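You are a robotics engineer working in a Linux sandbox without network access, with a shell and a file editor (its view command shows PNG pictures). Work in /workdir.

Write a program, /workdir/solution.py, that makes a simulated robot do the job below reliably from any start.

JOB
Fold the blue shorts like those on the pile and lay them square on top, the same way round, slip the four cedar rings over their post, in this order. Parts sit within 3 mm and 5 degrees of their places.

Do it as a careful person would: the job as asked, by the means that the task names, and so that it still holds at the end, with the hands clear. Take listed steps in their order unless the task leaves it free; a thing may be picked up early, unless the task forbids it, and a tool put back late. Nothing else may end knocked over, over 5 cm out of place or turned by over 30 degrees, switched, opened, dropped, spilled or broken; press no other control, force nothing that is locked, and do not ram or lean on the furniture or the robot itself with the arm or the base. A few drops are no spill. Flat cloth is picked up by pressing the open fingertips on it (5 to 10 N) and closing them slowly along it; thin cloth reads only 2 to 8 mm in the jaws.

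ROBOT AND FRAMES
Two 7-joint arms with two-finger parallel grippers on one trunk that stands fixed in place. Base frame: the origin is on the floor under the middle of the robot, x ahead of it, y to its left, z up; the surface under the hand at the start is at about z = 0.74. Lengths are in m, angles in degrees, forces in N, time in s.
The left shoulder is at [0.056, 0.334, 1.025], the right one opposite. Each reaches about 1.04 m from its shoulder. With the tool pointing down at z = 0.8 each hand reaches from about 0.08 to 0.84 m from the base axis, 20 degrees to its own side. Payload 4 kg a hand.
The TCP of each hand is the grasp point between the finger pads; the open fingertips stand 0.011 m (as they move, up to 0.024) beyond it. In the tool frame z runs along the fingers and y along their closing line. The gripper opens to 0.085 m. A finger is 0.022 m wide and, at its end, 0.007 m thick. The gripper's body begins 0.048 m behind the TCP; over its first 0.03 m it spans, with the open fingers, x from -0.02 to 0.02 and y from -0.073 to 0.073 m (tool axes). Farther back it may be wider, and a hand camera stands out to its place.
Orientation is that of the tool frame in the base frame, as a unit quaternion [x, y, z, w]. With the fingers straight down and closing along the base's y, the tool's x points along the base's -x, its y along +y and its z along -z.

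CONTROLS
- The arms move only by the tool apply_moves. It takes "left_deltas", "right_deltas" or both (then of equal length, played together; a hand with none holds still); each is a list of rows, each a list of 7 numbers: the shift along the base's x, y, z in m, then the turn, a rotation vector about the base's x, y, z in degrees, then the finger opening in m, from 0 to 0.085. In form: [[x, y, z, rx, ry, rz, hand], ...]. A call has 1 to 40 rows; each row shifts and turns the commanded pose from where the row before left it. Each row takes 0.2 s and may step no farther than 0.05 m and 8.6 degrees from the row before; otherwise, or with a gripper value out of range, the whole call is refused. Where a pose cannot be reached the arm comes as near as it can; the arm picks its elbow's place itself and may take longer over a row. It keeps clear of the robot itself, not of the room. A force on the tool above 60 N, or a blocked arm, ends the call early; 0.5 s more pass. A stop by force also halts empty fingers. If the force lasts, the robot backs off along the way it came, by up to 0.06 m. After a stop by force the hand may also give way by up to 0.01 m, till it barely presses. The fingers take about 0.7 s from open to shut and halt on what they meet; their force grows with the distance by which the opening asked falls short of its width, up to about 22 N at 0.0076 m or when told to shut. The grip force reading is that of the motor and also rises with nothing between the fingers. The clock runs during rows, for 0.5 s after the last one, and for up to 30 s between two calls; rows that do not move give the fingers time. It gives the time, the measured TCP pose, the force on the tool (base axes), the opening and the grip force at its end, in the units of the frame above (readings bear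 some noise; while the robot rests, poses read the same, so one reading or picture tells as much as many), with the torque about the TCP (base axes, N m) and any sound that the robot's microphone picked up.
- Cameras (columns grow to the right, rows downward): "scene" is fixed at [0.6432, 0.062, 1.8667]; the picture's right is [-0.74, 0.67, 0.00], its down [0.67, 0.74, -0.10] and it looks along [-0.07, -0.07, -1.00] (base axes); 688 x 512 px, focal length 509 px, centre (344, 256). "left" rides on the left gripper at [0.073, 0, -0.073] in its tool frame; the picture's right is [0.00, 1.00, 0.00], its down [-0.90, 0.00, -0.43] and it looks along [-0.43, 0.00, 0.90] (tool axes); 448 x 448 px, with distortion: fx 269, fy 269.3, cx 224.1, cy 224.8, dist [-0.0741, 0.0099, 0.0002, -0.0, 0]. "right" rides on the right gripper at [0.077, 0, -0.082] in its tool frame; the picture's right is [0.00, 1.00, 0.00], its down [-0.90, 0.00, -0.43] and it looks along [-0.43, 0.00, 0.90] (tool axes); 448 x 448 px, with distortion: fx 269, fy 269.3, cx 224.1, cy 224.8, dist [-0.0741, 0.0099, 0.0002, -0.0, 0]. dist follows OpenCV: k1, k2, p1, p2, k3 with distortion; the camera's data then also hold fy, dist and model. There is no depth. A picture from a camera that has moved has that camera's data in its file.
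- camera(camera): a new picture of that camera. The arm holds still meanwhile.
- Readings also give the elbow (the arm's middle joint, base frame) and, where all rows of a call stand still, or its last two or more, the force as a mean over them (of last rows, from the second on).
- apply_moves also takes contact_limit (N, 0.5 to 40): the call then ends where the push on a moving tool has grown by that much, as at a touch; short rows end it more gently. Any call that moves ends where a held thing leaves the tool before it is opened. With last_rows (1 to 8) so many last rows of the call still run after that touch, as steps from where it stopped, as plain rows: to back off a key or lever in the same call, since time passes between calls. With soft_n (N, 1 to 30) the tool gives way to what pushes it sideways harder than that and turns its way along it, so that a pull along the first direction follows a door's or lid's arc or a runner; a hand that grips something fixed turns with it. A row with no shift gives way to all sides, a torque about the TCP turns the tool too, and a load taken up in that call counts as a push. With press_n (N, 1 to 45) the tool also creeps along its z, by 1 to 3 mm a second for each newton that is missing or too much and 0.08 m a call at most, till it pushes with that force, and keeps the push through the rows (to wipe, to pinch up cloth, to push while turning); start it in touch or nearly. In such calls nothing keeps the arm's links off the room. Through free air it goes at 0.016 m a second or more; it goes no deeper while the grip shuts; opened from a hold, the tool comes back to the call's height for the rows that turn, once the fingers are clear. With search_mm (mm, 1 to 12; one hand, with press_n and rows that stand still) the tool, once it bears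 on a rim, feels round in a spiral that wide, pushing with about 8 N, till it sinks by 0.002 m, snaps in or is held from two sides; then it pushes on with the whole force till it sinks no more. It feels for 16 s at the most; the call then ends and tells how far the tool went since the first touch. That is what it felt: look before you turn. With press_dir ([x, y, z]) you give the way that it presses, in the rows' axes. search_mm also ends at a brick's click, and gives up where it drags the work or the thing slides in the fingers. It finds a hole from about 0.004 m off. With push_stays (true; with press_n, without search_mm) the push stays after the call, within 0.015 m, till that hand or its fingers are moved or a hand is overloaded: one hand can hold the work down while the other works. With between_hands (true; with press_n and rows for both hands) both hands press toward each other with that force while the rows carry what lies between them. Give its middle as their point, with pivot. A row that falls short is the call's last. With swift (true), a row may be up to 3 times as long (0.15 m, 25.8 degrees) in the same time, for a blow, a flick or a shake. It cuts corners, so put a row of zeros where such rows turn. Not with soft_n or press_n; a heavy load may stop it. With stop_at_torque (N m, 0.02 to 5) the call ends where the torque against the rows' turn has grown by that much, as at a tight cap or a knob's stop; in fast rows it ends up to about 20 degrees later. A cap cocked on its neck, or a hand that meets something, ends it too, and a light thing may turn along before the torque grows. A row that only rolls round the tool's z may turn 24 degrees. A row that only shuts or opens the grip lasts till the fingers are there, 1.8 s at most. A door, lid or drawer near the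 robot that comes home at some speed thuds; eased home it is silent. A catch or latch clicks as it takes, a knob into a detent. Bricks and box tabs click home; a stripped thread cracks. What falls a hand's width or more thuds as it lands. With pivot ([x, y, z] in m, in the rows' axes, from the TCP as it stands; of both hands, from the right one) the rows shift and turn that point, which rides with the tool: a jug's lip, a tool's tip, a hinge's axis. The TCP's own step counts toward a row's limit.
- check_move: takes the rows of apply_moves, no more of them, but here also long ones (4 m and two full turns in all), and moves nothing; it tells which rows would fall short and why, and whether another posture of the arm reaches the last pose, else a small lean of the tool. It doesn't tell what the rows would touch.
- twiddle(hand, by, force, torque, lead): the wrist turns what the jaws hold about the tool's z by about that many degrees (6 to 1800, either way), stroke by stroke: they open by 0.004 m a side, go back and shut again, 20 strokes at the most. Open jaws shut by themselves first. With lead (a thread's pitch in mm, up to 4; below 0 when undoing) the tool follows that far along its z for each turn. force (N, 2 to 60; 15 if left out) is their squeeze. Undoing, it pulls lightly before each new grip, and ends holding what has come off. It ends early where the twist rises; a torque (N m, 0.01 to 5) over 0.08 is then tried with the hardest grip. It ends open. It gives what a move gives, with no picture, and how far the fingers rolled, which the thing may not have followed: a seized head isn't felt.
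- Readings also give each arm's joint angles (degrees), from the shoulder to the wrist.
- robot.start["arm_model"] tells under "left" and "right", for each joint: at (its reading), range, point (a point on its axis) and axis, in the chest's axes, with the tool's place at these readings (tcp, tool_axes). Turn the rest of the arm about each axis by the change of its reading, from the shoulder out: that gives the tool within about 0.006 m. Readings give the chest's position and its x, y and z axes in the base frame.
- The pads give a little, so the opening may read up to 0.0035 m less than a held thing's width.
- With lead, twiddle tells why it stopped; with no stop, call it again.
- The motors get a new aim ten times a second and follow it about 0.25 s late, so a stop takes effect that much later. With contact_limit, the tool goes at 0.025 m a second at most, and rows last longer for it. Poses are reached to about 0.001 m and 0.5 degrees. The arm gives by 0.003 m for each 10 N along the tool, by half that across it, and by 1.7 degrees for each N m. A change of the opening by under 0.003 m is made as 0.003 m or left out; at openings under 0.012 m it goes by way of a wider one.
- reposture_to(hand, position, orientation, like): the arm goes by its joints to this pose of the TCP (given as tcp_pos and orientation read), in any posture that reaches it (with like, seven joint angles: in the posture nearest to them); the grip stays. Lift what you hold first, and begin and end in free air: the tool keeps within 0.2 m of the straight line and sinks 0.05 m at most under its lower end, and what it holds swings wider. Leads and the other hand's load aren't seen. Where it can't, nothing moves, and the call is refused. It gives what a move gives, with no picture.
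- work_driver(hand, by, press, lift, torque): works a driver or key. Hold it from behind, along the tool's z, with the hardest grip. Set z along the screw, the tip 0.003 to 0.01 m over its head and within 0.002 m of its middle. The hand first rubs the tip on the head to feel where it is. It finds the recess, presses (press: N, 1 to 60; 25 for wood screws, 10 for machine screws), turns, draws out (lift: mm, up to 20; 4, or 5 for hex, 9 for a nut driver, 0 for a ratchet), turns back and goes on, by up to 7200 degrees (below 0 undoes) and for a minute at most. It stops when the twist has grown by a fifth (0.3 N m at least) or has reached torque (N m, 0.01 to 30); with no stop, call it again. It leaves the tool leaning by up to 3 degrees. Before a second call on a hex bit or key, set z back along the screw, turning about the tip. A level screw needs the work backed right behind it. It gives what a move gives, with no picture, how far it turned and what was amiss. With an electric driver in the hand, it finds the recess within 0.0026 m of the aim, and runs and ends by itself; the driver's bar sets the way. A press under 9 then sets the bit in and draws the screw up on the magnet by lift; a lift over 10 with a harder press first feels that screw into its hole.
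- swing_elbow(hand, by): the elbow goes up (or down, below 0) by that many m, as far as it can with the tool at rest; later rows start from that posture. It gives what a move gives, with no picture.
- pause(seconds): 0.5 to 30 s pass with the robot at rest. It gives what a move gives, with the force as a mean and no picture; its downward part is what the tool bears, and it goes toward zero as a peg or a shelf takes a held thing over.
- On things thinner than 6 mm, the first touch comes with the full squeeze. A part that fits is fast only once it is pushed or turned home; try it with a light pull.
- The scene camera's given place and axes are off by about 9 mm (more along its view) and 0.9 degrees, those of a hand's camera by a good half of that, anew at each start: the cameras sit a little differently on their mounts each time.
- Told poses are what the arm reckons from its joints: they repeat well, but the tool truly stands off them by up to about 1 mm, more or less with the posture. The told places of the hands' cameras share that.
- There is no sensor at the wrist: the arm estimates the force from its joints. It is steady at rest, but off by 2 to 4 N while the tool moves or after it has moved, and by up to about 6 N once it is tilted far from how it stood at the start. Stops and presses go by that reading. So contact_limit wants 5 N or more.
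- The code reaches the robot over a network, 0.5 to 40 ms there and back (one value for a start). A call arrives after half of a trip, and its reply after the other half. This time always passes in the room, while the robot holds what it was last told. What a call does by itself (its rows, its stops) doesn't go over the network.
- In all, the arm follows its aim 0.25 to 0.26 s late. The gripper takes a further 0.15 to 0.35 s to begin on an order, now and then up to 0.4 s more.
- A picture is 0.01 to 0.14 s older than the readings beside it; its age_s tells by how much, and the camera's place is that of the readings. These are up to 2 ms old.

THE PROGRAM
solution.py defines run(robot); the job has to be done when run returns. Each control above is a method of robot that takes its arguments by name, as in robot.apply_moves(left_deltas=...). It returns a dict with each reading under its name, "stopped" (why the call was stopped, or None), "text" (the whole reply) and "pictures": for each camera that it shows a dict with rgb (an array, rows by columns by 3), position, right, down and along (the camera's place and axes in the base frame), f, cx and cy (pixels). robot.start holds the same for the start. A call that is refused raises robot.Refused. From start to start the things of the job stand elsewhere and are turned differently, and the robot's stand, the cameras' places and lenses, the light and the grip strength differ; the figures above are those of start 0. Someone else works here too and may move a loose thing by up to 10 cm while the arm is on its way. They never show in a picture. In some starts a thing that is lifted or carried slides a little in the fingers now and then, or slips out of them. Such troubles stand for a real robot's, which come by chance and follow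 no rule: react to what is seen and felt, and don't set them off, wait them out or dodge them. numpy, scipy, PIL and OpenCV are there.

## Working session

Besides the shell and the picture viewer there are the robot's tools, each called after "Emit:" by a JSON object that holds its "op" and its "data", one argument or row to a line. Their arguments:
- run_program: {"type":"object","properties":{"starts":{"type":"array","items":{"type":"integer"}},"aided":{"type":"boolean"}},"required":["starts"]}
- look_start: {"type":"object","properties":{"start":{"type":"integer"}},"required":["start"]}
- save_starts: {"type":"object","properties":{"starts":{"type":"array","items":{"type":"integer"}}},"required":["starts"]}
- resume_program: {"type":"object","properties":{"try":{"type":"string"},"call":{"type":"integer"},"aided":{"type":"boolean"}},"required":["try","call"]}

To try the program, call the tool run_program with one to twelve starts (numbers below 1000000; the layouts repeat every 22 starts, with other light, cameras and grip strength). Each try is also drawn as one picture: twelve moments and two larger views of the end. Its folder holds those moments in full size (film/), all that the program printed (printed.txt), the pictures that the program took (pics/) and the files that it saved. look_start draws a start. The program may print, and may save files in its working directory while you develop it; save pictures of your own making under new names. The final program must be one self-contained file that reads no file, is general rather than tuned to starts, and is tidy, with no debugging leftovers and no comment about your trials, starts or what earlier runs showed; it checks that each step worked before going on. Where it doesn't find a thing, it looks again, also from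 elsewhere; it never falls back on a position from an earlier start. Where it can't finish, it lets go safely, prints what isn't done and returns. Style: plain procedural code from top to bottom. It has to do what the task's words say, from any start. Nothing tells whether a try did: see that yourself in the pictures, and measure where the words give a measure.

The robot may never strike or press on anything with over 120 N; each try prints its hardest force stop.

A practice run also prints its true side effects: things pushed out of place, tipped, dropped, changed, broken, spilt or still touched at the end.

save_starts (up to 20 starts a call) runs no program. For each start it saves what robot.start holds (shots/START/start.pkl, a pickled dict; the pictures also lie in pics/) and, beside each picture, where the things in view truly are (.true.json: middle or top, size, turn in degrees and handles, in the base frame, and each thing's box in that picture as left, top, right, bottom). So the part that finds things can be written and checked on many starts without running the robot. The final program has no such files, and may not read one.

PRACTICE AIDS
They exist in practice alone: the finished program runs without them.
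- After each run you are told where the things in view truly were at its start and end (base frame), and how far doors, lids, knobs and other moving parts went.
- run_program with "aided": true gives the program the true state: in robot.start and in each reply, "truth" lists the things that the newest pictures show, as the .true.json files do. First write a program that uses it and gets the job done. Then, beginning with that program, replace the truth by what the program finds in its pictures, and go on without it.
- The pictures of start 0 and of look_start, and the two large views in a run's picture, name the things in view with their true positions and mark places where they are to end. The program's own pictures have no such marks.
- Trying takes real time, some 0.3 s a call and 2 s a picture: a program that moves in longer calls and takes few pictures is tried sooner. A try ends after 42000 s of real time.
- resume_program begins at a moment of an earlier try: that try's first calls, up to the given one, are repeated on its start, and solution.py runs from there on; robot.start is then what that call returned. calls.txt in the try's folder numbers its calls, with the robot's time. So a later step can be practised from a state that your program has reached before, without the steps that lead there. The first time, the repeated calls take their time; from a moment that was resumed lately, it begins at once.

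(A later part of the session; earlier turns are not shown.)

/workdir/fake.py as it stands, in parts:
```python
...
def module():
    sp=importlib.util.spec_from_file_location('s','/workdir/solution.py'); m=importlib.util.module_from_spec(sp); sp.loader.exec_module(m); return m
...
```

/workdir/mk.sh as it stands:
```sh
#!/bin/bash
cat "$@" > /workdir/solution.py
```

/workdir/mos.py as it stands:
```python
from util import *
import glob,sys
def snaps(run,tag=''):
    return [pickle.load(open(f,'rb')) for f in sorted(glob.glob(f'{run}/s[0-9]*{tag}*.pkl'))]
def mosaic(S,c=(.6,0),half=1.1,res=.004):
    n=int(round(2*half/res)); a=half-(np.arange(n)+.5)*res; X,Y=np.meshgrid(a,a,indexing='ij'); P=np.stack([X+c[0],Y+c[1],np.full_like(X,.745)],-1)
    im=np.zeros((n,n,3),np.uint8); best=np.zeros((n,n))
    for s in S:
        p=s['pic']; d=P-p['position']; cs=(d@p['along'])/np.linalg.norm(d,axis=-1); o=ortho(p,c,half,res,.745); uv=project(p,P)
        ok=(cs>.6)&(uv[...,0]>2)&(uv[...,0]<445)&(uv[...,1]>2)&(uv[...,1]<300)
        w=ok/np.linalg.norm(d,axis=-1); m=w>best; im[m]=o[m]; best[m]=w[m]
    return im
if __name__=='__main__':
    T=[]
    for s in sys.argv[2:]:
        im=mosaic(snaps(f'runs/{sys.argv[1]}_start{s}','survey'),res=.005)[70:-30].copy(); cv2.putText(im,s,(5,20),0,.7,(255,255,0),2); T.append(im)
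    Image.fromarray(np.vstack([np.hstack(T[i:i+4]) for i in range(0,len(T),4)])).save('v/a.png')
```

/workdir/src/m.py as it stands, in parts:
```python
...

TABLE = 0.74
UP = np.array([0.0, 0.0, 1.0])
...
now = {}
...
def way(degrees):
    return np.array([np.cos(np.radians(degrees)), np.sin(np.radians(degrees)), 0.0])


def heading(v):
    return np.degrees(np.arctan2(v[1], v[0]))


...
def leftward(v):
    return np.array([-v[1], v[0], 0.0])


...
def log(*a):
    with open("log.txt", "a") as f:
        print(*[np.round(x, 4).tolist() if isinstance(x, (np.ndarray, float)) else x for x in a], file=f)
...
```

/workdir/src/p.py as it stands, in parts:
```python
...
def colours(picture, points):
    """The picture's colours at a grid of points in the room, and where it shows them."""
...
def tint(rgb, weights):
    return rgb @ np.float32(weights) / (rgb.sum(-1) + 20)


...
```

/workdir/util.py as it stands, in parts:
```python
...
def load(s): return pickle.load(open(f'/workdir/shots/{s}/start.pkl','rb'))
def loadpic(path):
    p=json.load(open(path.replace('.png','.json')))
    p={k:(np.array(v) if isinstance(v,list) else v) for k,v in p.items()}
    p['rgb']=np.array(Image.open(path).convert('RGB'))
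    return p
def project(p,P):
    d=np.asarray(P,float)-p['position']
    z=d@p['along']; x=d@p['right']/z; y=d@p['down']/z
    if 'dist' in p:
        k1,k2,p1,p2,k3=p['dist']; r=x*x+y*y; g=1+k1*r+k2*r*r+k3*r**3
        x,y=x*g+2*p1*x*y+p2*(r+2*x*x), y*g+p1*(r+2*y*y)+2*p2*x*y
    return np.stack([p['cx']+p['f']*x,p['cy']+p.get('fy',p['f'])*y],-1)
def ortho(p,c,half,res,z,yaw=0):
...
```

```bash
cd /workdir; cat src/e9.py; cat src/base2.py; sed -n 1,70p src/base1.py; cat util.py
```

```text
import os
def proj(p,P):
    d=np.asarray(P,float)-p['position']; z=d@p['along']
    return np.stack([p['cx']+p['f']*(d@p['right'])/z,p['cy']+p['f']*(d@p['down'])/z],-1)
def samp(p,P):
    uv=proj(p,P+S['off']).astype(np.float32)-.5
    if uv.ndim==2: return cv2.remap(np.asarray(p['rgb']),uv[None,:,0],uv[None,:,1],cv2.INTER_LINEAR)[0].astype(float)
    return cv2.remap(np.asarray(p['rgb']),uv[...,0],uv[...,1],cv2.INTER_LINEAR).astype(float)
def blue(p,P):
    c=samp(p,P); return (c[...,2]-c[...,0])/(c.sum(-1)+20)>.1
def calib(p):
    S['off']=np.zeros(3); o=[]
    g=np.arange(-.075,.075,.002); X,Y=np.meshgrid(g,g)
    for t in S['truth']:
        if t['name'] in ('cedar ring','ring post'):
            c=samp(p,np.dstack([X+t['centre'][0],Y+t['centre'][1],X*0+.752])); m=(c[...,0]-c[...,2])/(c.sum(-1)+20)>.2
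            if m.sum()>150: o.append([X[m].mean(),Y[m].mean(),0])
    S['off']=np.median(o,0); print('off',np.round(o,3).tolist())
def look():
    p=cam('scene'); tell(); t=shorts(); return p,np.array(t['own_corners']),np.array(t['neck']),np.array(t['centre'])
def away(*hs): fast({h:[(np.array([.36,s*.46,.98]),carry(h,[.36,s*.46,.98],0))] for h,s in (('left',1),('right',-1)) if h in hs})
def two(pts,y0,**kw):
    W={'left':[],'right':[]}
    for l,r in pts:
        a=head(np.array(l)-r)
        W['left'].append((np.array(l),carry('left',l,y0['left']+a))); W['right'].append((np.array(r),carry('right',r,y0['right']+a)))
    return path(W,**{'step':.05,**kw})
def pair(c,a,sep): return np.array(c)+hv(a)*sep/2,np.array(c)-hv(a)*sep/2
def rel():
    a=head(pos('left')-pos('right')); return {h:yaw_of(h)-a for h in ('left','right')}
def shake(d):
    S['r']=S['robot'].apply_moves(swift=True,**{h+'_deltas':[[*map(float,np.array(d)*k),0,0,0,0] for k in (1,0,-1,0,1,0,-1,0)] for h in ('left','right')})
def spread(a,b,mode,cl=(90,90)):
    pinch({'left':(a,cl[0]),'right':(b,cl[1])},op=.05)
    sep=np.linalg.norm(pos('left')-pos('right')); sep=min(max(sep,.28),.5); a0=head(pos('left')-pos('right')); c0=(pos('left')+pos('right'))/2
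    if a0<-90: a0+=360
    y0={'left':-90,'right':-90}; W={h:[(P3(pos(h),.92),carry(h,P3(pos(h),.92),0))] for h in y0}
    for h,p,q in zip(y0,pair(P3(c0,1.1),(a0+90)/2,sep),pair([.72,0,1.25],90,sep)): W[h]+=[(p,carry(h,p,0)),(q,carry(h,q,0))]
    path(W,step=.05); status('up')
    if mode==2: shake([0,0,-.07])
    if mode>=1:
        two([pair([.72,0,1.25],90,.56)],y0,contact_limit=7); sep=np.linalg.norm(pos('left')-pos('right'))-.02; status('taut'); print('sep',sep)
    look()
    two([pair([.92,0,1.2],90,sep),pair([.72,0,.95],90,sep),pair([.53,0,.79],90,sep)],y0); release('left','right',op=.05); away('left','right')
def sweep2(h,edge,inward,xdir,bite=.04,tilt=6):
    op=bite+.02; d=unit(P3(inward,0)); t=np.radians(tilt); z=d*np.sin(t)-np.array([0,0,np.cos(t)])
    xd=np.array([-d[1],d[0],0]); xd=xd if xd@np.array(xdir)>0 else -xd
    y=d*np.cos(t)+np.array([0,0,np.sin(t)]); z0=z
    for pit in np.radians(np.arange(0,60,2)):
        z=z0*np.cos(pit)+xd*np.sin(pit)
        if margin(h,P3(edge,.81)-xd*.02,z)>2: break
    R=tool(z,xd)
    def at(g): return P3(edge,ZT-.0005+.01*np.sin(pit))+d*(bite-g)+y*(g/2+.004)-d*.004-z*ext(g)+xd*.01*min(1,4*pit)
    print('  sweep margin',margin(h,at(op)+[0,0,.04],z))
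    path({h:[(at(op)+[0,0,.04],R,op),(at(op)+[0,0,.008],R,op,2),(at(op),R,op,1)]},step=.05); status('pressed')
    path({h:[(at(g),R,g) for g in np.linspace(op,.014,4)[1:]]+[(None,None,0,1)]}); status('swept')
def ipair(p,N,O):
    a=unit(P3((O[0]+O[1])/2-N,0)); b=np.array([-a[1],a[0],0]); N=P3(N,.745)
    L=np.arange(.3,.5,.002); ends=[L[np.nonzero(blue(p,N+L[:,None]*a+b*s))[0][-1]] for s in (-.09,.09)]; e=min(ends)-.022
    s=np.arange(-.07,.07,.001); gap=s[~blue(p,N+a*e+s[:,None]*b)]; print('ends',ends,'gap',(gap.min(),gap.max()) if len(gap) else None)
    return N+a*e+b*(gap.mean() if len(gap) else 0)
def centre_lay():
    y0=rel(); L=np.linalg.norm((pos('left')-pos('right'))[:2])-.008; l,r=pos('left'),pos('right')
    pts=[(P3(l,.9),P3(r,.88)),(P3(l,1.07),P3(r,1.02))]
    for x,zl,zr in ((.52,1.07,1.02),(.56,1.02,.97),(.66,.91,.88),(.78,.778,.778)): pts.append((np.array([x,-.12+L,zl]),np.array([x,-.12,zr])))
    two(pts[:3],y0); status('hang'); look(); two(pts[3:],y0); status('folded'); release('left','right',op=.05); away('left','right')
def run(robot):
    init(robot); k=int(os.getcwd().split('start')[-1])//22
    mode,F,G,bite=[(0,1,1,.04),(1,1,2,.04),(2,3,1,.04),(0,3,2,.05),(1,4,1,.04),(2,4,2,.04),(1,5,1,.05),(2,5,2,.04),(1,1,1,.05),(1,3,1,.03),(0,5,1,.03),(2,1,2,.04)][k%12]
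    print('VARIANT',mode,F,G,bite)
    flip(); away('left','right'); p,O,N,Cn=look(); calib(p)
    spread([.553,.024],[.816,-.072],mode)
    for it in range(3):
        p,O,N,Cn=look()
        if np.linalg.norm(O[2]-O[3])>.27 and O[2:,2].max()<.772: break
        a,b=sorted(O[:2],key=lambda q:-q[1]); spread((a+unit(Cn-a)*.02)[:2],(b+unit(Cn-b)*.02)[:2],1)
    W1,W2=sorted(O[2:],key=lambda q:q[1]+.3*q[0]); u=unit(P3(W2-W1,0)); d=np.array([-u[1],u[0],0]); hd=head(u); print('body side',d@(Cn-N))
    u1,u2=unit(P3(N-W1,0)),unit(P3(N-W2,0))
    pinch({'left':((W2+u2*.02+d*.016)[:2],max(hd,45)),'right':((W1+u1*.02+d*.016)[:2],hd)},op=.04)
    sep=.303; c1=np.array([.745,-.12,.774]); dl=hv(90); y0=rel(); c0=(pos('left')+pos('right'))/2; s0=min(sep,np.linalg.norm(pos('left')-pos('right')))
    two([pair(P3(c0,.92),hd,s0),pair([.70,.08,1.15],hd/2,sep),pair(c1+dl*.33+[0,0,.48],0,sep)],y0); status('hang')
    if k%2: shake([0,.05,0])
    look()
    two([pair(c1+dl*a+[0,0,z],0,sep) for a,z in ((.5,.46),(.44,.41),(.30,.28),(.15,.12),(0,0))],y0); status('laid')
    if F in (1,3): release('left','right'); away('left','right')
    elif F==4: release('right'); away('right')
    else: release('left'); away('left')
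    p,O,N,Cn=look(); On,Of=sorted(O[:2],key=lambda p:p[0]); Wn,Wf=sorted(O[2:],key=lambda p:p[0])
    def arc(h,a,b,yaw): return [(x,carry(h,x,yaw)) for x in [P3(a+(b-a)*f,.768+.01*f+hg*np.linalg.norm((b-a)[:2])) for f,hg in ((.1,.12),(.3,.29),(.5,.42),(.7,.29),(.9,.11),(1,0))]]
    if F==1:
        a=Of+[-.015,-.016,0]; b=P3([2*N[0]-a[0],a[1]],0); w=Wf+[-.015,.02,0]; w2=P3([2*N[0]-w[0],w[1]],0)
        pinch({'left':(a,90),'right':(w,90)},op=.04,depth=-.0005)
        path({'left':arc('left',a,b,yaw_of('left')),'right':arc('right',w,w2,yaw_of('right'))},step=.05); release('left','right'); away('left','right'); look()
        W={}
        for h,f in (('left',.75),('right',.15)):
            q=w2+(b-w2)*f; R=tool([0,0,-1],[1,0,0]); z=.749+.024
            W[h]=[(P3(q+[.10,0,0],z+.04),R,0),(P3(q+[.10,0,0],z),R,0,2),(P3(q+[-.06,0,0],z),R,0,6),(P3(q+[-.07,0,0],z+.05),R,0)]
        path(W,step=.05); status('wiped'); away('left','right')
    if F==3:
        I=ipair(p,N,O); sweep2('right',N,I-N,[1,0,0],bite=bite-.005,tilt=3); pinch({'left':(I,head(I-N)+90)},op=.085,depth=.001,hover=.03); centre_lay()
    if F==4:
        a=pos('left'); path({'left':arc('left',a,a-[sep+.005,0,0],yaw_of('left'))},step=.05); release('left'); away('left')
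    if F==5:
        I=ipair(p,N,O); pinch({'left':(I,head(I-N)+90)},op=.085,depth=.001,hover=.03); go('left',pos('left')+[0,0,.03])
        a=pos('right'); path({'right':arc('right',a,a+[sep+.005,0,0],yaw_of('right'))},step=.05); release('right'); away('right')
        p,O,N,Cn=look(); pinch({'right':(N+[.012,.018,0],0)},op=.05,depth=0); centre_lay()
    p,O,N,Cn=look()
    Wm=(O[2]+O[3])/2; e=unit(P3(Wm-N,0)); dd=np.array([e[1],-e[0],0]); print('half waist',np.linalg.norm(Wm-N),'chirality',dd@(Cn-N))
    A=hv(-9.5); Bv=hv(-99.5); K=np.array([.724,-.245,0])
    def slay(Lh,zs): return [(a,zs+h+.022) for a,h in ((.25,Lh+.03),(.22,Lh-.01),(.10,Lh-.04),(-.045,Lh-.198),(.05,Lh-.225),(.15,Lh-.32),(Lh-.186,.012))]
    if G==1:
        sweep2('right',N+e*.11,dd,[1,0,0],bite=bite); cam('right'); yw=yaw_of('right'); yp=yw+wrap(head(-A)-head(dd)); q=pos('right')
        W=[(x,carry('right',x,y)) for x,y in ((q+[0,.03,.12],yw),(q+[0,.05,.32],yw),(np.array([.76,-.15,1.26]),(yw+yp)/2))]
        T=[K+A*a+Bv*.115+[0,0,z] for a,z in slay(.46-bite,.772)]
        path({'right':W+[(T[0],carry('right',T[0],yp))]},step=.05); status('hang')
        go('left',[.5,.05,1.0],tool([.45,-.4,.45],[0,0,1])); cam('left'); look()
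        path({'right':[(x,carry('right',x,yp)) for x in T[1:4]]},step=.04); cam('left'); look()
        path({'right':[(x,carry('right',x,yp)) for x in T[4:]]},step=.04); status('onpile'); cam('left')
        path({'right':[(None,None,.06,1),(pos('right')+[.01,0,.06],)]}); away('right'); cam('left')
    else:
        pinch({'left':((N+e*.018+dd*.016)[:2],head(e)+20),'right':((Wm-e*.015+dd*.016)[:2],head(e))},op=.05,depth=0)
        y0=rel(); l,r=pos('left'),pos('right'); sep=np.linalg.norm((l-r)[:2]); c0=(l+r)/2; D=A*np.sin(.35)+Bv*np.cos(.35); K0=K-D*.42
        T=[pair(K0+A*a+Bv*.095+[0,0,z],80.5,sep) for a,z in slay(.435,.742)]
        two([pair(c0+[0,.03,.12],head(l-r),sep),pair(c0+[0,.08,.32],head(l-r),sep),pair([.72,.03,1.24],45,sep),T[0]],y0); status('hang'); look()
        two(T[1:],y0,step=.04); status('packet'); release('left','right',op=.05); away('left','right')
        p,O,N,Cn=look(); o=min(O[:2],key=lambda q:q[1]); s=o-A*.018-Bv*.018
        pinch({'right':(s[:2],head(Bv))},op=.05,depth=0); q=pos('right'); t=K+A*.168+Bv*.282; yw=yaw_of('right')
        path({'right':[(x,carry('right',x,yw)) for x in (q+D*.02+[0,0,.05],P3(t-D*.03,q[2]+.052),P3(t,q[2]+.034))]},step=.03); status('slid')
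        release('right',op=.05); away('right')
    look()
    P,R=look_at(np.array([.72,-.40,1.2]),[.76,-.40,.77],[1,0,0]); fast({'right':[(P,R,.085)]}); cam('right'); away('right')
def hv(a): return np.array([np.cos(np.radians(a)),np.sin(np.radians(a)),0.])
def head(v): return np.degrees(np.arctan2(v[1],v[0]))
def wrap(a): return (a+180)%360-180
def carry(h,p,yaw,pmin=0):
    """tool x at heading yaw, leaning away from the shoulder no more than needed"""
    e=np.array(p)-SH[h]; e[2]=0; e=unit(e); ax=np.array([e[1],-e[0],0]); best=None
    for pit in np.arange(pmin,121,2.):
        R=Rot.from_rotvec(ax*np.radians(pit))*tool([0,0,-1],hv(yaw)); m=margin(h,p,R.apply([0,0,1]))
        if best is None or m>best[0]: best=(m,R)
        if m>0: break
    if best[0]<0: print('   !! out of reach',h,np.round(p,3),best[0])
    return best[1]
def yaw_of(h):
    R=rot(h); z=R.apply([0,0,1]); ax=np.cross(z,[0,0,-1.]); n=np.linalg.norm(ax)
    if n>1e-6: R=Rot.from_rotvec(ax/n*np.arctan2(n,-z[2]))*R
    return head(R.apply([1,0,0]))
def fast(ways): return path(ways,step=.12,turn=22,swift=True)
def home(*hs):
    fast({h:[(np.array([.42,s*.5,1.0]),carry(h,[.42,s*.5,1.0],0))] for h,s in (('left',1),('right',-1)) if h in hs})
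def P3(xy,z): return np.array([xy[0],xy[1],z])
def release(*hs,op=.04):
    path({h:[(None,None,op,1),(pos(h)+[0,0,.05],)] for h in hs})
SH={'left':np.array([.056,.334,1.025]),'right':np.array([.059,-.335,1.025])}
UP,FORE,HAND=.4208,.3143,.3095
ZT=.74
def unit(v): v=np.array(v,float); return v/np.linalg.norm(v)
def margin(h,p,z):
    w=np.array(p)-HAND*z-SH[h]; d=np.linalg.norm(w)
    if d>UP+FORE-.012: return (UP+FORE-.012-d)*300
    u=w/d; n=unit(np.array([0,0,1.])-u*u[2]); a=(UP*UP-FORE*FORE+d*d)/(2*d)
    if abs(a)>UP: return -50
    el=a*u+np.sqrt(UP*UP-a*a)*n; f=unit(w-el)
    return min(110-np.degrees(np.arccos(np.clip(f@z,-1,1))),(UP+FORE-.012-d)*300+1e-3, (d-.29)*300)
def nat(h,p,close=None,pmin=0,flat=True):
    """tool pose at p: least pitch that reaches; close = heading (deg) of closing line (kept level)"""
    e=np.array(p)-SH[h]; e[2]=0; e=unit(e)
    if close is not None:
        t=np.array([np.sin(np.radians(close)),-np.cos(np.radians(close)),0.]); t=t if t@e>=0 else -t
    else: t=e
    best=None
    for pit in np.arange(pmin,121,2.):
        z=t*np.sin(np.radians(pit))-np.array([0,0,np.cos(np.radians(pit))])
        m=margin(h,p,z)
        if best is None or m>best[0]: best=(m,pit,z)
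        if m>0: break
    m,pit,z=best
    if m<0: print('   !! out of reach',h,np.round(p,3),m)
    return tool(z,t*np.cos(np.radians(pit))+np.array([0,0,np.sin(np.radians(pit))]))
def ext(g): return .024-.93*(.057-np.sqrt(.057**2-(g/2-.005)**2))
def tipdrop(R,g):
    m=R.as_matrix(); return -m[2,2]*ext(g)+abs(m[2,0])*.010
def tipshift(R,g):
    m=R.as_matrix(); v=m[:,2]*ext(g)-m[:,0]*.010*np.clip(m[2,0]*4,-1,1); v[2]=0; return v
def flip():
    # turn both hands so that the cameras are on the far side
    w={}
    for h,s in (('left',1),('right',-1)):
        p=pos(h); q=p.copy(); q[2]=1.0
        w[h]=[(p+(q-p)*k/3,down(s*55*k),None) for k in (1,2,3)]
    path(w,turn=25,swift=True)
def pinch(spec,op=.05,depth=.001,n=5,hover=.05):
    # spec: {hand:(xy,close_heading[,z])}
    A,B,C={}, {}, {}
    for h,sp in spec.items():
        xy,cl=sp[:2]; zz=sp[2] if len(sp)>2 else ZT
        R=nat(h,[xy[0],xy[1],zz+.02+hover],cl,pmin=sp[3] if len(sp)>3 else 0)
        p=np.array([xy[0],xy[1],zz+depth])-tipshift(R,0.01)
        A[h]=[(p+[0,0,hover+tipdrop(R,op)],R,op)]
        B[h]=[(p+[0,0,.008+tipdrop(R,op)],R,op,2),(p+[0,0,tipdrop(R,op)],R,op,1)]
        C[h]=[(p+[0,0,tipdrop(R,.02)],R,0.0),(None,None,0,1)]
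    path({h:A[h]+B[h] for h in A}); status('pressed'); path(C); status('pinched')
def line(h,a,b,close,n=4,pmin=0):
    return [(np.array(a)+(np.array(b)-np.array(a))*k/n,nat(h,np.array(a)+(np.array(b)-np.array(a))*k/n,close,pmin)) for k in range(1,n+1)]
def which():
    import os
    return os.getcwd()
def sweep(h,edge,inward,xdir,bite=.032,op=.055,tilt=6,zb=ZT,n=4,press=-.001):
    """outer finger sweeps the edge toward the inner finger, which stays put"""
    d=np.array([inward[0],inward[1],0.]); t=np.radians(tilt)
    z=d*np.sin(t)-np.array([0,0,np.cos(t)])
    xd=np.array([-d[1],d[0],0]); xd=xd if xd@np.array(xdir)>0 else -xd
    R=tool(z,xd); y=d*np.cos(t)+np.array([0,0,np.sin(t)])
    def at(g):
        outer=np.array([edge[0],edge[1],zb+press])+d*(bite-g)
        return outer+y*(g/2+.004)-d*.004-z*ext(g)
    path({h:[(at(op)+[0,0,.05],R,op)]})
    path({h:[(at(op)+[0,0,.008],R,op,2),(at(op),R,op,1)]}); status('pressed')
    gs=np.linspace(op,.012,n+1)[1:]
    path({h:[(at(g),R,g) for g in gs]+[(None,None,0,1)]}); status('swept')
    return R
import numpy as np, cv2, pickle, json
from PIL import Image
def load(s): return pickle.load(open(f'/workdir/shots/{s}/start.pkl','rb'))
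def loadpic(path):
    p=json.load(open(path.replace('.png','.json')))
    p={k:(np.array(v) if isinstance(v,list) else v) for k,v in p.items()}
    p['rgb']=np.array(Image.open(path).convert('RGB'))
    return p
def project(p,P):
    d=np.asarray(P,float)-p['position']
    z=d@p['along']; x=d@p['right']/z; y=d@p['down']/z
    if 'dist' in p:
        k1,k2,p1,p2,k3=p['dist']; r=x*x+y*y; g=1+k1*r+k2*r*r+k3*r**3
        x,y=x*g+2*p1*x*y+p2*(r+2*x*x), y*g+p1*(r+2*y*y)+2*p2*x*y
    return np.stack([p['cx']+p['f']*x,p['cy']+p.get('fy',p['f'])*y],-1)
def ortho(p,c,half,res,z,yaw=0):
    # up = +x (turned by yaw), left = +y
    n=int(round(2*half/res)); a=half-(np.arange(n)+.5)*res
    X,Y=np.meshgrid(a,a,indexing='ij')
    cs,sn=np.cos(np.radians(yaw)),np.sin(np.radians(yaw))
    P=np.stack([c[0]+cs*X-sn*Y,c[1]+sn*X+cs*Y,np.full_like(X,z)],-1)
    uv=project(p,P).astype(np.float32)-0.5
    return cv2.remap(p['rgb'],uv[...,0],uv[...,1],cv2.INTER_CUBIC)
```

```bash
cd /workdir; ls runs; ls runs/015_start11 runs/015_start11/pics; cat runs/015_start11/calls.txt | cut -c1-150 | head -70; python -c "
import pickle,numpy as np
P=pickle.load(open('piles.pkl','rb'))
for k,v in sorted(P.items()): print(k,np.round(v[0],3),round(float(v[1]),1))"; python tab.py
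```

```text
003_start21
004_start21
005_start11
006_start11
006_start9
007_start11
008_start11
009_start11
010_start11
011_start11
012_start11
013_start11
014_start11
014_start33
015_start11
015_start121
015_start143
015_start165
015_start187
015_start209
015_start231
015_start253
015_start33
015_start55
015_start77
015_start99
016_start0
016_start1
016_start10
016_start13
016_start14
016_start15
016_start17
016_start19
016_start2
016_start3
016_start7
016_start9
runs/015_start11:
calls.txt
film
film.png
pics
printed.txt
solution.py

runs/015_start11/pics:
000_left.json
000_left.png
000_right.json
000_right.png
000_scene.json
000_scene.png
004_scene.json
004_scene.png
009_scene.json
009_scene.png
014_scene.json
014_scene.png
020_scene.json
020_scene.png
025_scene.json
025_scene.png
033_scene.json
033_scene.png
037_scene.json
037_scene.png
040_right.json
040_right.png
044_left.json
044_left.png
045_scene.json
045_scene.png
047_left.json
047_left.png
048_scene.json
048_scene.png
050_left.json
050_left.png
054_left.json
054_left.png
055_scene.json
055_scene.png
057_right.json
057_right.png
1 3.0 s apply_moves
2 5.2 s apply_moves
3 5.2 s camera
4 9.6 s apply_moves
5 11.5 s apply_moves
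6 14.5 s apply_moves
7 14.5 s camera
8 20.6 s apply_moves
9 23.0 s apply_moves
10 25.2 s apply_moves
11 25.2 s camera
12 30.6 s apply_moves
13 33.1 s apply_moves
14 37.4 s apply_moves
15 37.4 s camera
16 41.9 s apply_moves
17 44.3 s apply_moves
18 48.3 s apply_moves
19 48.3 s camera
20 53.1 s apply_moves
21 54.9 s apply_moves
22 58.2 s apply_moves
23 62.1 s apply_moves
24 64.5 s apply_moves
25 64.5 s camera
26 70.3 s apply_moves
27 72.7 s apply_moves
28 72.8 s camera
29 75.7 s apply_moves
30 77.5 s apply_moves
31 77.5 s camera
32 82.5 s apply_moves
33 85.3 s apply_moves
34 85.3 s camera
35 85.3 s camera
36 89.0 s apply_moves
37 89.1 s camera
38 89.1 s camera
39 91.8 s apply_moves
40 91.9 s camera
41 95.7 s apply_moves
42 99.1 s apply_moves
43 99.2 s camera
44 99.2 s camera
45 100.5 s apply_moves
46 100.5 s camera
47 102.6 s apply_moves
0 [ 0.681 -0.252] -11.3
1 [ 0.776 -0.342] -21.9
2 [0.697 0.532] 22.3
3 [ 0.348 -0.667] -47.5
4 [0.585 0.05 ] 7.0
6 [ 0.658 -0.235] 15.0
7 [0.677 0.417] 21.9
8 [ 0.581 -0.328] 10.0
9 [ 0.739 -0.33 ] -15.9
10 [ 0.325 -0.789] -49.6
11 [ 0.724 -0.245] -9.5
13 [0.692 0.501] 31.2
14 [0.724 0.241] 26.8
15 [ 0.677 -0.316] 0.8
16 [ 0.549 -0.336] 21.0
17 [ 0.622 -0.384] 10.8
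19 [ 0.645 -0.407] 9.0
20 [ 0.419 -0.617] -45.0
21 [ 0.589 -0.18 ] -2.0
0 384 -1.0 0.44 [(-0.74, 13.0), (0.356, 2.5)] heap (0.21, 0.01) post (0.22, 0.27) pile None
1 423 0.0 0.472 [(-0.34, 4.0), (0.704, 2.0)] heap (0.25, -0.12) post (0.09, 0.24) pile None
2 459 44.0 0.56 [(-0.756, 1.9), (0.82, 8.4)] heap (0.24, 0.09) post (0.22, 0.29) pile None
3 625 -45.0 0.516 [(-0.388, 1.2), (0.896, 18.6)] heap (0.22, 0.11) post (0.17, 0.53) pile None
4 484 0.0 0.416 [(-0.42, 1.2), (0.56, 2.4)] heap (0.22, 0.29) post (0.12, 0.73) pile ((0.31, -0.08), np.float64(7.0))
5 565 0.0 0.416 [(-0.772, 5.3), (0.828, 2.9)] heap (0.26, 0.06) post (0.12, 0.5) pile None
6 401 1.0 0.424 [(-0.356, 2.4), (0.876, 14.4)] heap (0.24, 0.08) post (0.34, 0.29) pile ((0.39, -0.36), np.float64(14.0))
7 429 44.0 0.52 [(-0.748, 9.6), (0.84, 4.8)] heap (0.28, 0.11) post (0.09, 0.45) pile None
8 329 0.0 0.42 [(-0.428, 1.7), (0.688, 8.7)] heap (0.24, -0.1) post (0.25, 0.29) pile ((0.31, -0.45), np.float64(10.0))
9 613 -1.0 0.46 [(-0.856, 4.2), (0.768, 8.9)] heap (0.27, -0.03) post (0.27, 0.4) pile None
10 423 -45.0 0.504 [(-0.448, 3.7), (0.756, 7.7)] heap (0.22, 0.01) post (0.27, 0.3) pile None
11 314 -4.0 0.492 [(-0.692, 8.3), (0.92, 6.4)] heap (0.19, 0.04) post (0.24, 0.43) pile None
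12 429 0.0 0.42 [(-0.32, 3.9), (0.764, 11.4)] heap (0.26, -0.01) post (0.3, 0.31) pile None
13 475 45.0 0.568 [(-0.628, 6.3), (0.376, 1.3)] heap (0.21, -0.02) post (0.27, 0.46) pile None
14 424 45.0 0.5 [(-0.928, 4.2), (0.332, 3.6)] heap (0.27, -0.07) post (0.28, 0.21) pile None
15 516 1.0 0.42 [(-0.316, 15.3), (0.456, 1.3)] heap (0.25, -0.06) post (0.28, 0.12) pile None
16 438 1.0 0.42 [(-0.928, 12.6), (0.668, 7.2)] heap (0.23, -0.11) post (0.13, 0.17) pile ((0.3, -0.44), np.float64(20.0))
17 547 0.0 0.424 [(-0.336, 7.1), (0.44, 5.2)] heap (0.29, -0.07) post (0.18, 0.38) pile None
18 393 1.0 0.428 [(-0.32, 4.2), (0.52, 1.1)] heap (0.24, -0.07) post (0.18, 0.11) pile None
19 424 0.0 0.42 [(-0.34, 6.9), (0.716, 15.6)] heap (0.25, -0.1) post (0.11, 0.29) pile None
20 252 -44.0 0.516 [(-0.396, 1.0), (0.824, 24.3)] heap (0.29, 0.02) post (0.37, 0.42) pile ((0.34, -0.3), np.float64(-1.0))
21 454 0.0 0.42 [(-0.448, 2.2), (0.328, 4.9)] heap (0.25, 0.08) post (0.15, 0.33) pile ((0.29, -0.33), np.float64(-2.0))
22 469 0.0 0.424 [(-0.46, 2.6), (0.336, 4.4)] heap (0.23, -0.0) post (0.24, 0.26) pile None
23 489 0.0 0.46 [(-0.888, 17.4), (0.684, 16.7)] heap (0.26, -0.12) post (0.1, 0.24) pile None
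```

View /workdir/start0/pics/000_scene.png

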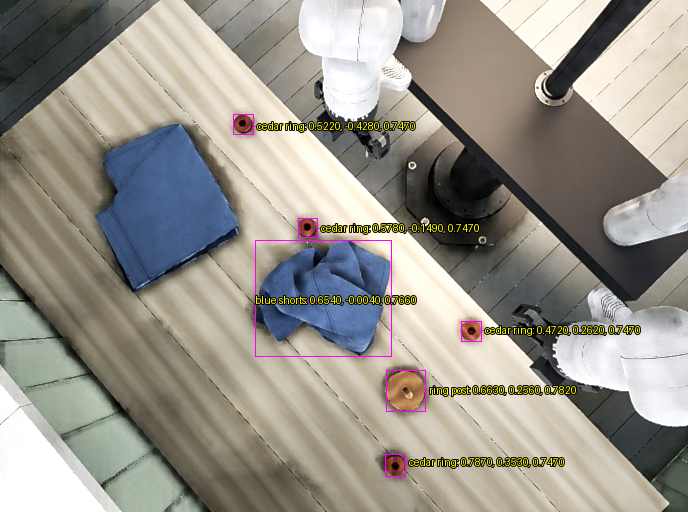

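```bash
cd /workdir; cat > t3.py <<'E'
from mos import *
import pickle
P=pickle.load(open('piles.pkl','rb'))
T=[]
for s in (0,15):
    S=snaps(f'runs/016_start{s}','survey')+snaps(f'runs/016_start{s}','pile')
    K,a=P[s]; A=np.array([np.cos(np.radians(a)),np.sin(np.radians(a))]); B=np.array([A[1],-A[0]]); c=K[:2]+A*.13+B*.14
    def sc(x):
        p=x['pic']; uv=project(p,np.r_[c,.77]); return np.hypot(uv[0]-224,uv[1]-150)
    x=min(S,key=sc); T.append(ortho(x['pic'],c,.2,.001,.77,a))
Image.fromarray(np.hstack(T)).save('v/a.png')
T=[]
for s in (11,33,55,77,99,121,143,165,187,209,231,253):
    F=sorted(glob.glob(f'runs/015_start{s}/pics/*scene.png'))
    print(s,[f[-13:-10] for f in F])
E
python t3.py
```

```text
11 ['000', '004', '009', '014', '020', '025', '033', '037', '045', '048', '055']
33 ['000', '003', '010', '015', '022', '028', '036', '040', '046', '052', '060']
55 ['000', '004', '012', '017', '023', '028']
77 ['000', '004', '009', '014', '021', '027', '035', '040', '045', '051', '060']
99 ['000', '004', '011', '016', '022', '027', '032', '041', '044', '051']
121 ['000', '003', '011', '016', '023', '028', '033', '038', '044', '053']
143 ['000', '003', '008', '012', '017', '021', '026', '030', '035', '043', '049']
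165 ['000', '004', '013', '018', '026', '031', '039', '044', '051', '061', '066']
187 ['000', '003', '010', '015', '021', '027', '035', '039', '048', '051', '058']
209 ['000', '003', '010', '015', '022', '027', '034', '039', '046', '056', '061']
231 ['000', '003', '008', '013', '018', '024', '033', '038', '043', '052', '055', '062']
253 ['000', '004', '013', '018', '025', '030', '037', '042', '048', '058', '062', '069', '072', '077', '081', '088']
```

View /workdir/v/a.png

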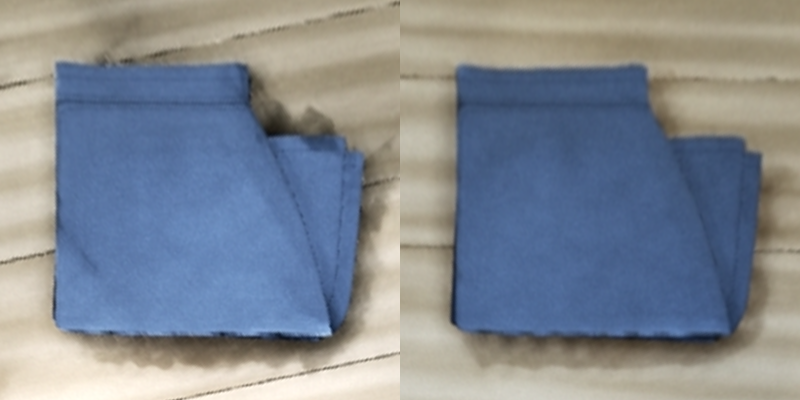

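```bash
cd /workdir; cat > t3.py <<'E'
from mos import *
R=[]
for s in (11,33,77,121,187,231):
    F=sorted(glob.glob(f'runs/015_start{s}/pics/*scene.png'))
    R.append(np.hstack([ortho(loadpic(F[k]),(.7,.0),.45,.004,.745) for k in (1,3,5,6,7,-1)]))
Image.fromarray(np.vstack(R)).save('v/a.png')
E
python t3.py; grep -h VARIANT runs/015_start{11,33,77,121,187,231}/printed.txt
```

```text
VARIANT 0 1 1 0.04
VARIANT 1 1 2 0.04
VARIANT 0 3 2 0.05
VARIANT 2 4 2 0.04
VARIANT 1 1 1 0.05
VARIANT 0 5 1 0.03
```

View /workdir/v/a.png

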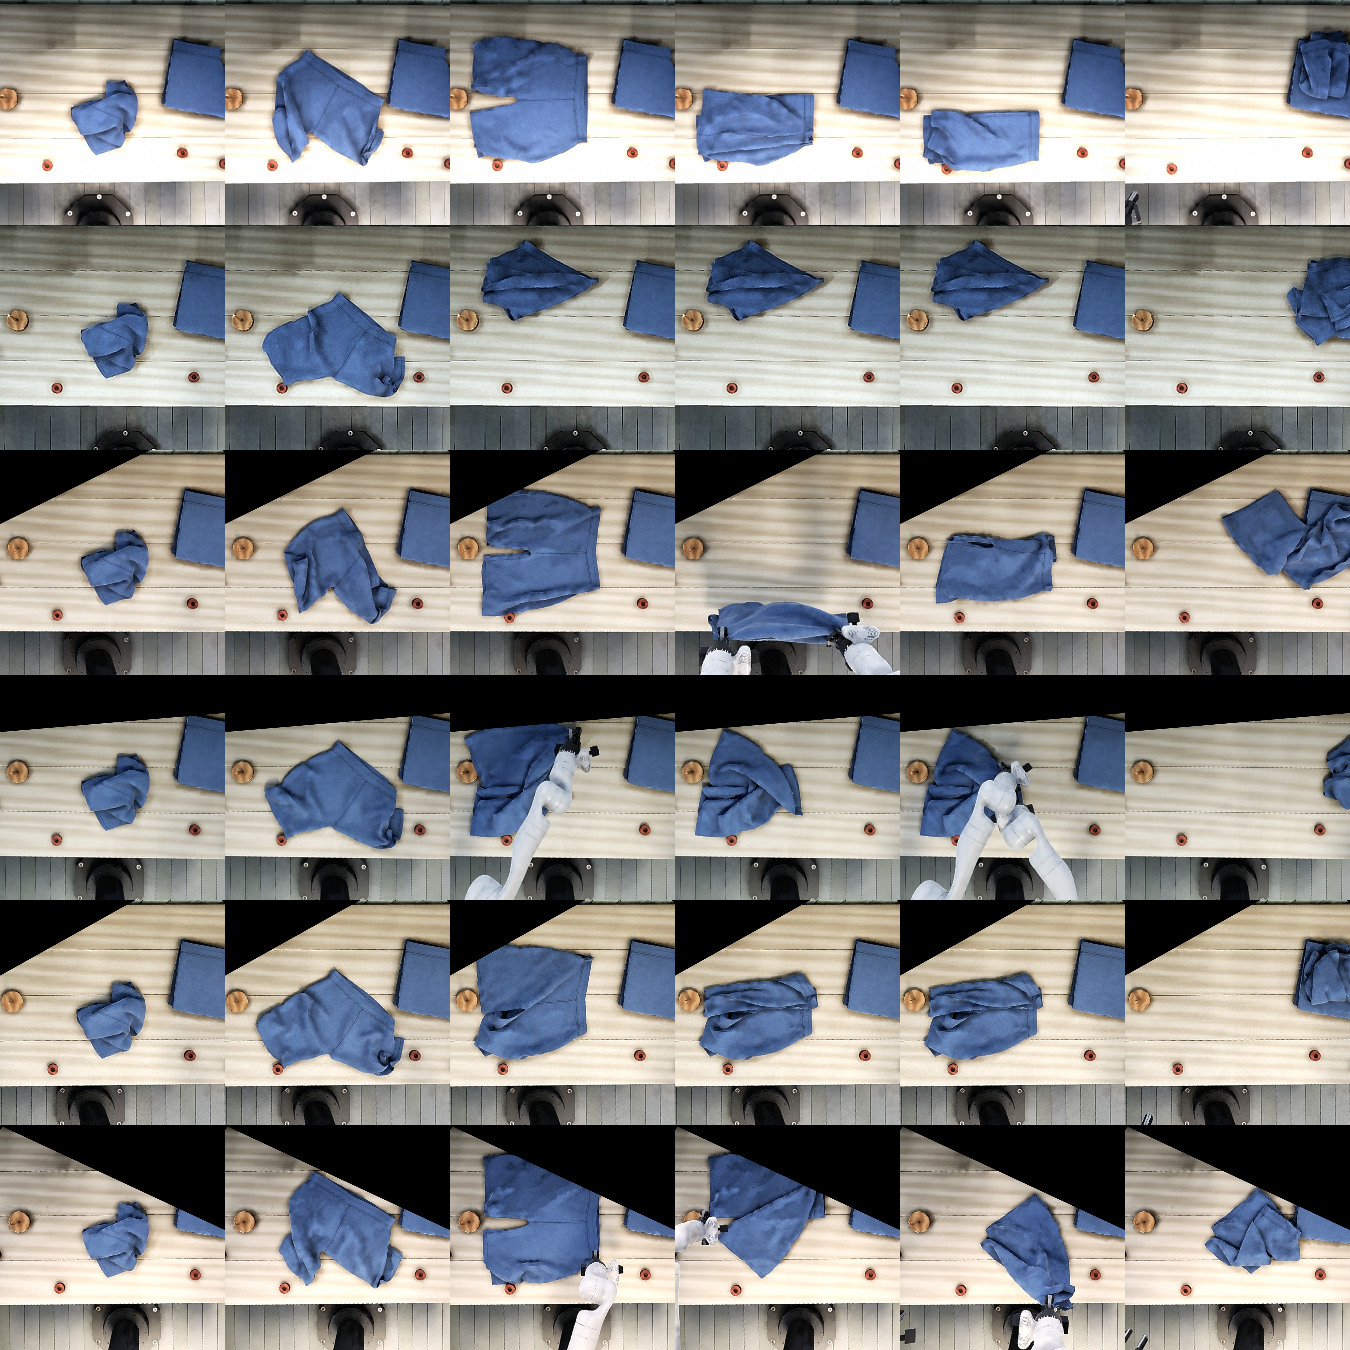

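```bash
cd /workdir; cut -c1-230 runs/015_start77/printed.txt | grep -v "^ *$" | grep -iv "truth\|shorts" | head -60; grep -h "swept" runs/015_start*/printed.txt | cut -c1-200; cat > t3.py <<'E'
from mos import *
T=[]
for s in (0,13):
    for tag in ('ring','nearpost','over'):
        S=[x for x in snaps(f'runs/016_start{s}','_'+tag)]
        T.append(cv2.resize(S[-1]['pic']['rgb'][60:400,54:394],(300,300)))
Image.fromarray(np.vstack([np.hstack(T[:3]),np.hstack(T[3:])])).save('v/a.png')
E
python t3.py
```

```text
VARIANT 0 3 2 0.05
off [[-0.001, -0.007, 0.0], [0.003, -0.005, 0.0], [0.0, -0.009, 0.0], [0.0, 0.002, 0.0], [0.001, 0.003, 0.0]]
[pressed] t=10.1 real=83 l:[0.554, 0.023, 0.765] F[-1.1, 0.8, 6.6] g0.0497 r:[0.819, -0.072, 0.766] F[0.5, -0.8, 3.7] g0.0491
[pinched] t=11.8 real=134 l:[0.554, 0.022, 0.769] F[0.6, -0.1, 11.6] g0.0072 r:[0.819, -0.071, 0.77] F[-1.3, -0.5, 5.4] g0.0072
[up] t=16.0 real=314 l:[0.718, 0.143, 1.243] F[1.9, -1.7, -0.3] g0.0052 r:[0.719, -0.142, 1.244] F[1.5, 0.4, -2.9] g0.0064
body side 0.11822669463209216
[pressed] t=30.2 real=767 l:[0.887, -0.008, 0.766] F[1.9, -1.8, 2.1] g0.0408 r:[0.64, -0.129, 0.767] F[0.3, 0.6, 8.1] g0.0504
[pinched] t=31.9 real=851 l:[0.887, -0.008, 0.767] F[0.2, -0.8, 4.2] g0.0088 r:[0.641, -0.128, 0.77] F[4.0, 1.4, 11.1] g0.0081
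[hang] t=35.6 real=1068 l:[0.892, 0.211, 1.253] F[-8.1, -2.5, -4.4] g0.0088 r:[0.594, 0.205, 1.244] F[11.4, -0.4, -4.0] g0.002
[laid] t=43.1 real=1430 l:[0.891, -0.126, 0.772] F[-15.1, -0.3, -0.5] g0.0088 r:[0.595, -0.115, 0.781] F[17.3, 1.0, -0.1] g0.0023
ends [np.float64(0.4180000000000001), np.float64(0.45800000000000013)] gap (np.float64(-0.023999999999999966), np.float64(0.007000000000000062))
  sweep margin -2.9708591817482866
[pressed] t=55.3 real=1583 l:[0.361, 0.461, 0.981] F[-0.4, -1.2, 0.1] g0.0408 r:[0.787, -0.106, 0.76] F[0.5, 0.1, 2.1] g0.0657
[swept] t=58.0 real=1649 l:[0.361, 0.461, 0.981] F[-0.2, -0.9, 0.1] g0.0408 r:[0.784, -0.08, 0.767] F[-0.1, -0.2, 2.0] g0.006
[pressed] t=61.6 real=1838 l:[0.746, 0.276, 0.753] F[0.2, -0.4, 2.9] g0.0852 r:[0.784, -0.08, 0.767] F[0.4, 0.4, 2.4] g0.006
[pinched] t=63.8 real=1935 l:[0.746, 0.276, 0.767] F[1.1, -1.4, 4.6] g0.0072 r:[0.784, -0.08, 0.767] F[0.3, 0.6, 3.2] g0.006
[hang] t=67.7 real=2076 l:[0.518, 0.23, 1.066] F[1.5, -1.2, -0.7] g0.004 r:[0.521, -0.121, 1.018] F[0.5, 0.1, -2.1] g0.006
[folded] t=70.8 real=2177 l:[0.779, 0.23, 0.778] F[1.0, -1.3, 0.2] g0.004 r:[0.779, -0.121, 0.778] F[0.8, 0.9, -0.6] g0.006
half waist 0.12424572427250766 chirality 0.2043830822935206
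[pressed] t=81.9 real=2263 l:[0.758, -0.108, 0.768] F[-3.8, 18.5, 8.3] g0.0501 r:[0.671, -0.159, 0.764] F[1.1, -19.7, 6.3] g0.0497
[pinched] t=82.7 real=2286 l:[0.758, -0.11, 0.77] F[-1.9, 1.3, 3.4] g0.0393 r:[0.673, -0.16, 0.765] F[0.5, -1.2, 1.0] g0.04
     ['stopped in row 2 (left hand): the arm was blocked (hand on the other arm); the commanded pose is now the measured one']
[hang] t=84.6 real=2309 l:[0.763, -0.081, 0.857] F[0.5, -1.3, 0.2] g0.0 r:[0.67, -0.141, 0.851] F[-0.9, -0.1, 0.7] g0.0
     ['stopped in row 3 (left hand): the held thing left the tool; the commanded pose is now the measured one']
[packet] t=90.6 real=2330 l:[0.607, 0.139, 1.006] F[-5.9, 12.0, -12.5] g0.0 r:[0.587, 0.024, 1.014] F[6.5, -13.8, 12.9] g0.0
     ['left hand out of reach, approached as far as the arm can: row 21 (row 21: the arm would meet the other arm; short by 0.021 m and 3.0 degrees)']
   !! out of reach right [0.616 0.297 0.81 ] -4.642072224693861
[pressed] t=104.3 real=2381 l:[0.358, 0.442, 0.991] F[0.6, -0.5, 1.4] g0.0504 r:[0.598, 0.3, 0.763] F[-0.9, 1.3, 6.0] g0.0504
[pinched] t=105.5 real=2406 l:[0.358, 0.442, 0.992] F[0.9, -0.6, 1.3] g0.0504 r:[0.601, 0.298, 0.764] F[0.3, 0.1, 6.9] g0.0029
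[slid] t=113.7 real=2612 l:[0.358, 0.442, 0.991] F[0.9, -1.2, 1.2] g0.0504 r:[0.844, -0.547, 0.802] F[-3.8, 7.6, 13.3] g0.0032
[swept] t=77.5 real=2033 l:[0.361, 0.459, 0.981] F[-0.3, 0.4, 0.1] g0.0 r:[0.584, -0.108, 0.771] F[-0.5, 0.0, 10.8] g0.0104
[swept] t=85.6 real=2223 l:[0.359, 0.46, 0.98] F[1.5, -0.2, 1.7] g0.0 r:[0.707, -0.057, 0.769] F[-0.5, -2.0, 11.2] g0.0066
[swept] t=89.8 real=2514 l:[0.361, 0.46, 0.981] F[0.7, -0.6, -1.7] g0.0504 r:[0.717, -0.196, 0.767] F[0.7, -4.4, 19.4] g0.0244
[swept] t=58.0 real=1649 l:[0.361, 0.461, 0.981] F[-0.2, -0.9, 0.1] g0.0408 r:[0.784, -0.08, 0.767] F[-0.1, -0.2, 2.0] g0.006
[swept] t=65.1 real=2064 l:[0.362, 0.459, 0.98] F[1.0, 0.3, -0.6] g0.0407 r:[0.622, -0.099, 0.77] F[0.0, -3.0, 11.8] g0.0111
```

View /workdir/v/a.png

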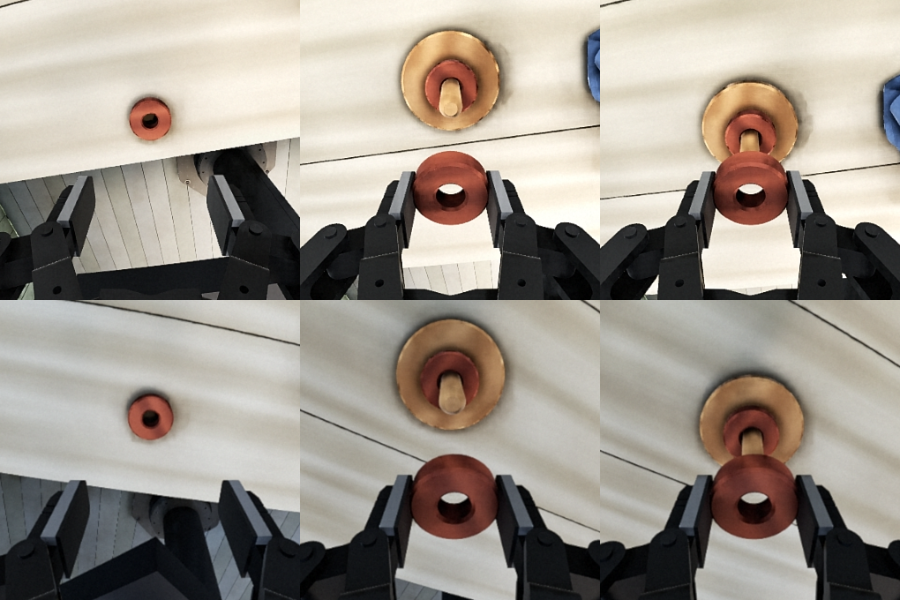

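```bash
cd /workdir; cat > src/s.py <<'E'


# ---------------------------------------------------------------- the table

def rise(pictures, normal, offsets, along):
    """How strongly the pictures turn to bright wood across a line, for each offset along its normal."""
    points = TABLE * UP + offsets[:, None, None] * normal + along[:, None] * leftward(normal)
    total = np.zeros(len(offsets))
    for picture in pictures:
        rgb, seen = colours(picture, points)
        wood = np.clip(25 * tint(rgb, [1, 0, -1]), -1, 1.5) + np.log(rgb.sum(-1) + 30)
        seen &= rgb.max(-1) > 45
        total[2:-2] += (np.clip(wood[4:] - wood[:-4], -0.6, 0.6) * (seen[4:] & seen[:-4])).sum(1)
    return gaussian_filter1d(total, 1)


def find_table(pictures):
    """The middle of the table's front edge and the heading into the table."""
    offsets = np.arange(0.3, 0.65, 0.004)
    angles = np.arange(-70, 70.1, 1.0)
    scores = np.array([rise(pictures, way(a), offsets, np.arange(-0.7, 0.7, 0.02)) for a in angles])
    best = np.unravel_index(scores.argmax(), scores.shape)
    ahead, front = way(angles[best[0]]), offsets[best[1]]
    middles = np.arange(-0.45, 0.45, 0.004)
    depths = front + np.arange(0.02, TABLE_DEPTH, 0.02)
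    right = rise(pictures, leftward(ahead), middles - TABLE_LENGTH / 2, -depths)
    left = rise(pictures, -leftward(ahead), -middles[::-1] - TABLE_LENGTH / 2, depths)[::-1]
    now["dbg"] = (middles[right.argmax()], right.max(), middles[left.argmax()], left.max())
    return front * ahead + middles[(left + right).argmax()] * leftward(ahead), ahead
E
sed -i 's/^TABLE = 0.74/TABLE, TABLE_LENGTH, TABLE_DEPTH = 0.74, 1.6, 0.72/' src/m.py
./mk.sh src/m.py src/p.py src/s.py src/c.py; cat > t4.py <<'E'
from fake import module
from mos import *
import time
m=module(); m.now['mount']={'left':np.zeros(6),'right':np.zeros(6)}
for s in (0,1,2,3,7,9,10,13,14,15,17,19):
    S=snaps(f'runs/016_start{s}','survey'); P=[{**x['pic'],'hand':x['camera'],'gap':.085} for x in S]
    t=time.time(); o,a=m.find_table(P); l=m.leftward(a)
    heap=[t for x in S for t in x['truth'] if t['name']=='blue shorts'][0]['centre']
    print(s,round(m.heading(a)),round(o@a,3),'mid',round(o@l,3),'heap',round(heap@l,3),np.round(m.now['dbg'],3),round(time.time()-t,1))
E
python t4.py
```

```text
0 -4 0.496 mid 0.058 heap 0.042 [ 0.066 18.347  0.058 16.029] 1.3
1 0 0.46 mid -0.102 heap -0.12 [-0.098 43.122 -0.106 36.938] 1.3
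2 43 0.588 mid 0.026 heap 0.102 [3.8000e-02 3.5847e+01 2.2000e-02 1.2810e+01] 1.3
3 -45 0.516 mid 0.102 heap 0.108 [ 0.098 18.419  0.106 40.651] 1.2
7 43 0.532 mid 0.082 heap 0.12 [ 0.078 59.917  0.09  13.694] 1.3
9 0 0.468 mid -0.054 heap -0.045 [-0.058 33.954 -0.05  18.831] 1.2
10 -46 0.496 mid -0.042 heap 0.019 [-1.8000e-02  1.3213e+01 -4.2000e-02  5.8561e+01] 1.3
13 45 0.56 mid 0.002 heap -0.023 [2.0000e-03 6.3193e+01 1.0000e-02 1.7659e+01] 1.3
14 43 0.532 mid -0.062 heap -0.039 [-0.062 33.696 -0.062 14.297] 1.3
15 0 0.416 mid -0.098 heap -0.053 [-0.102 29.261 -0.098 35.76 ] 1.3
17 0 0.416 mid -0.106 heap -0.075 [-0.098 43.377 -0.114 45.669] 1.2
19 0 0.42 mid -0.102 heap -0.098 [-0.102 32.477 -0.106 42.667] 1.2
```

```bash
cd /workdir; cat > t5.py <<'E'
from mos import *
T=[]
for s in (0,2,14):
    S=snaps(f'runs/016_start{s}','survey')
    T.append(np.hstack([cv2.resize(x['pic']['rgb'][:380],(160,136),interpolation=cv2.INTER_AREA) for x in S]))
M=np.hstack([mosaic(snaps(f'runs/016_start{s}','survey'),res=.005)[70:-30,7:-7] for s in (0,2,14)])
Image.fromarray(np.vstack([np.vstack(T)[:,:1278],M])).save('v/a.png')
E
python t5.py
```

```text
(no output)
```

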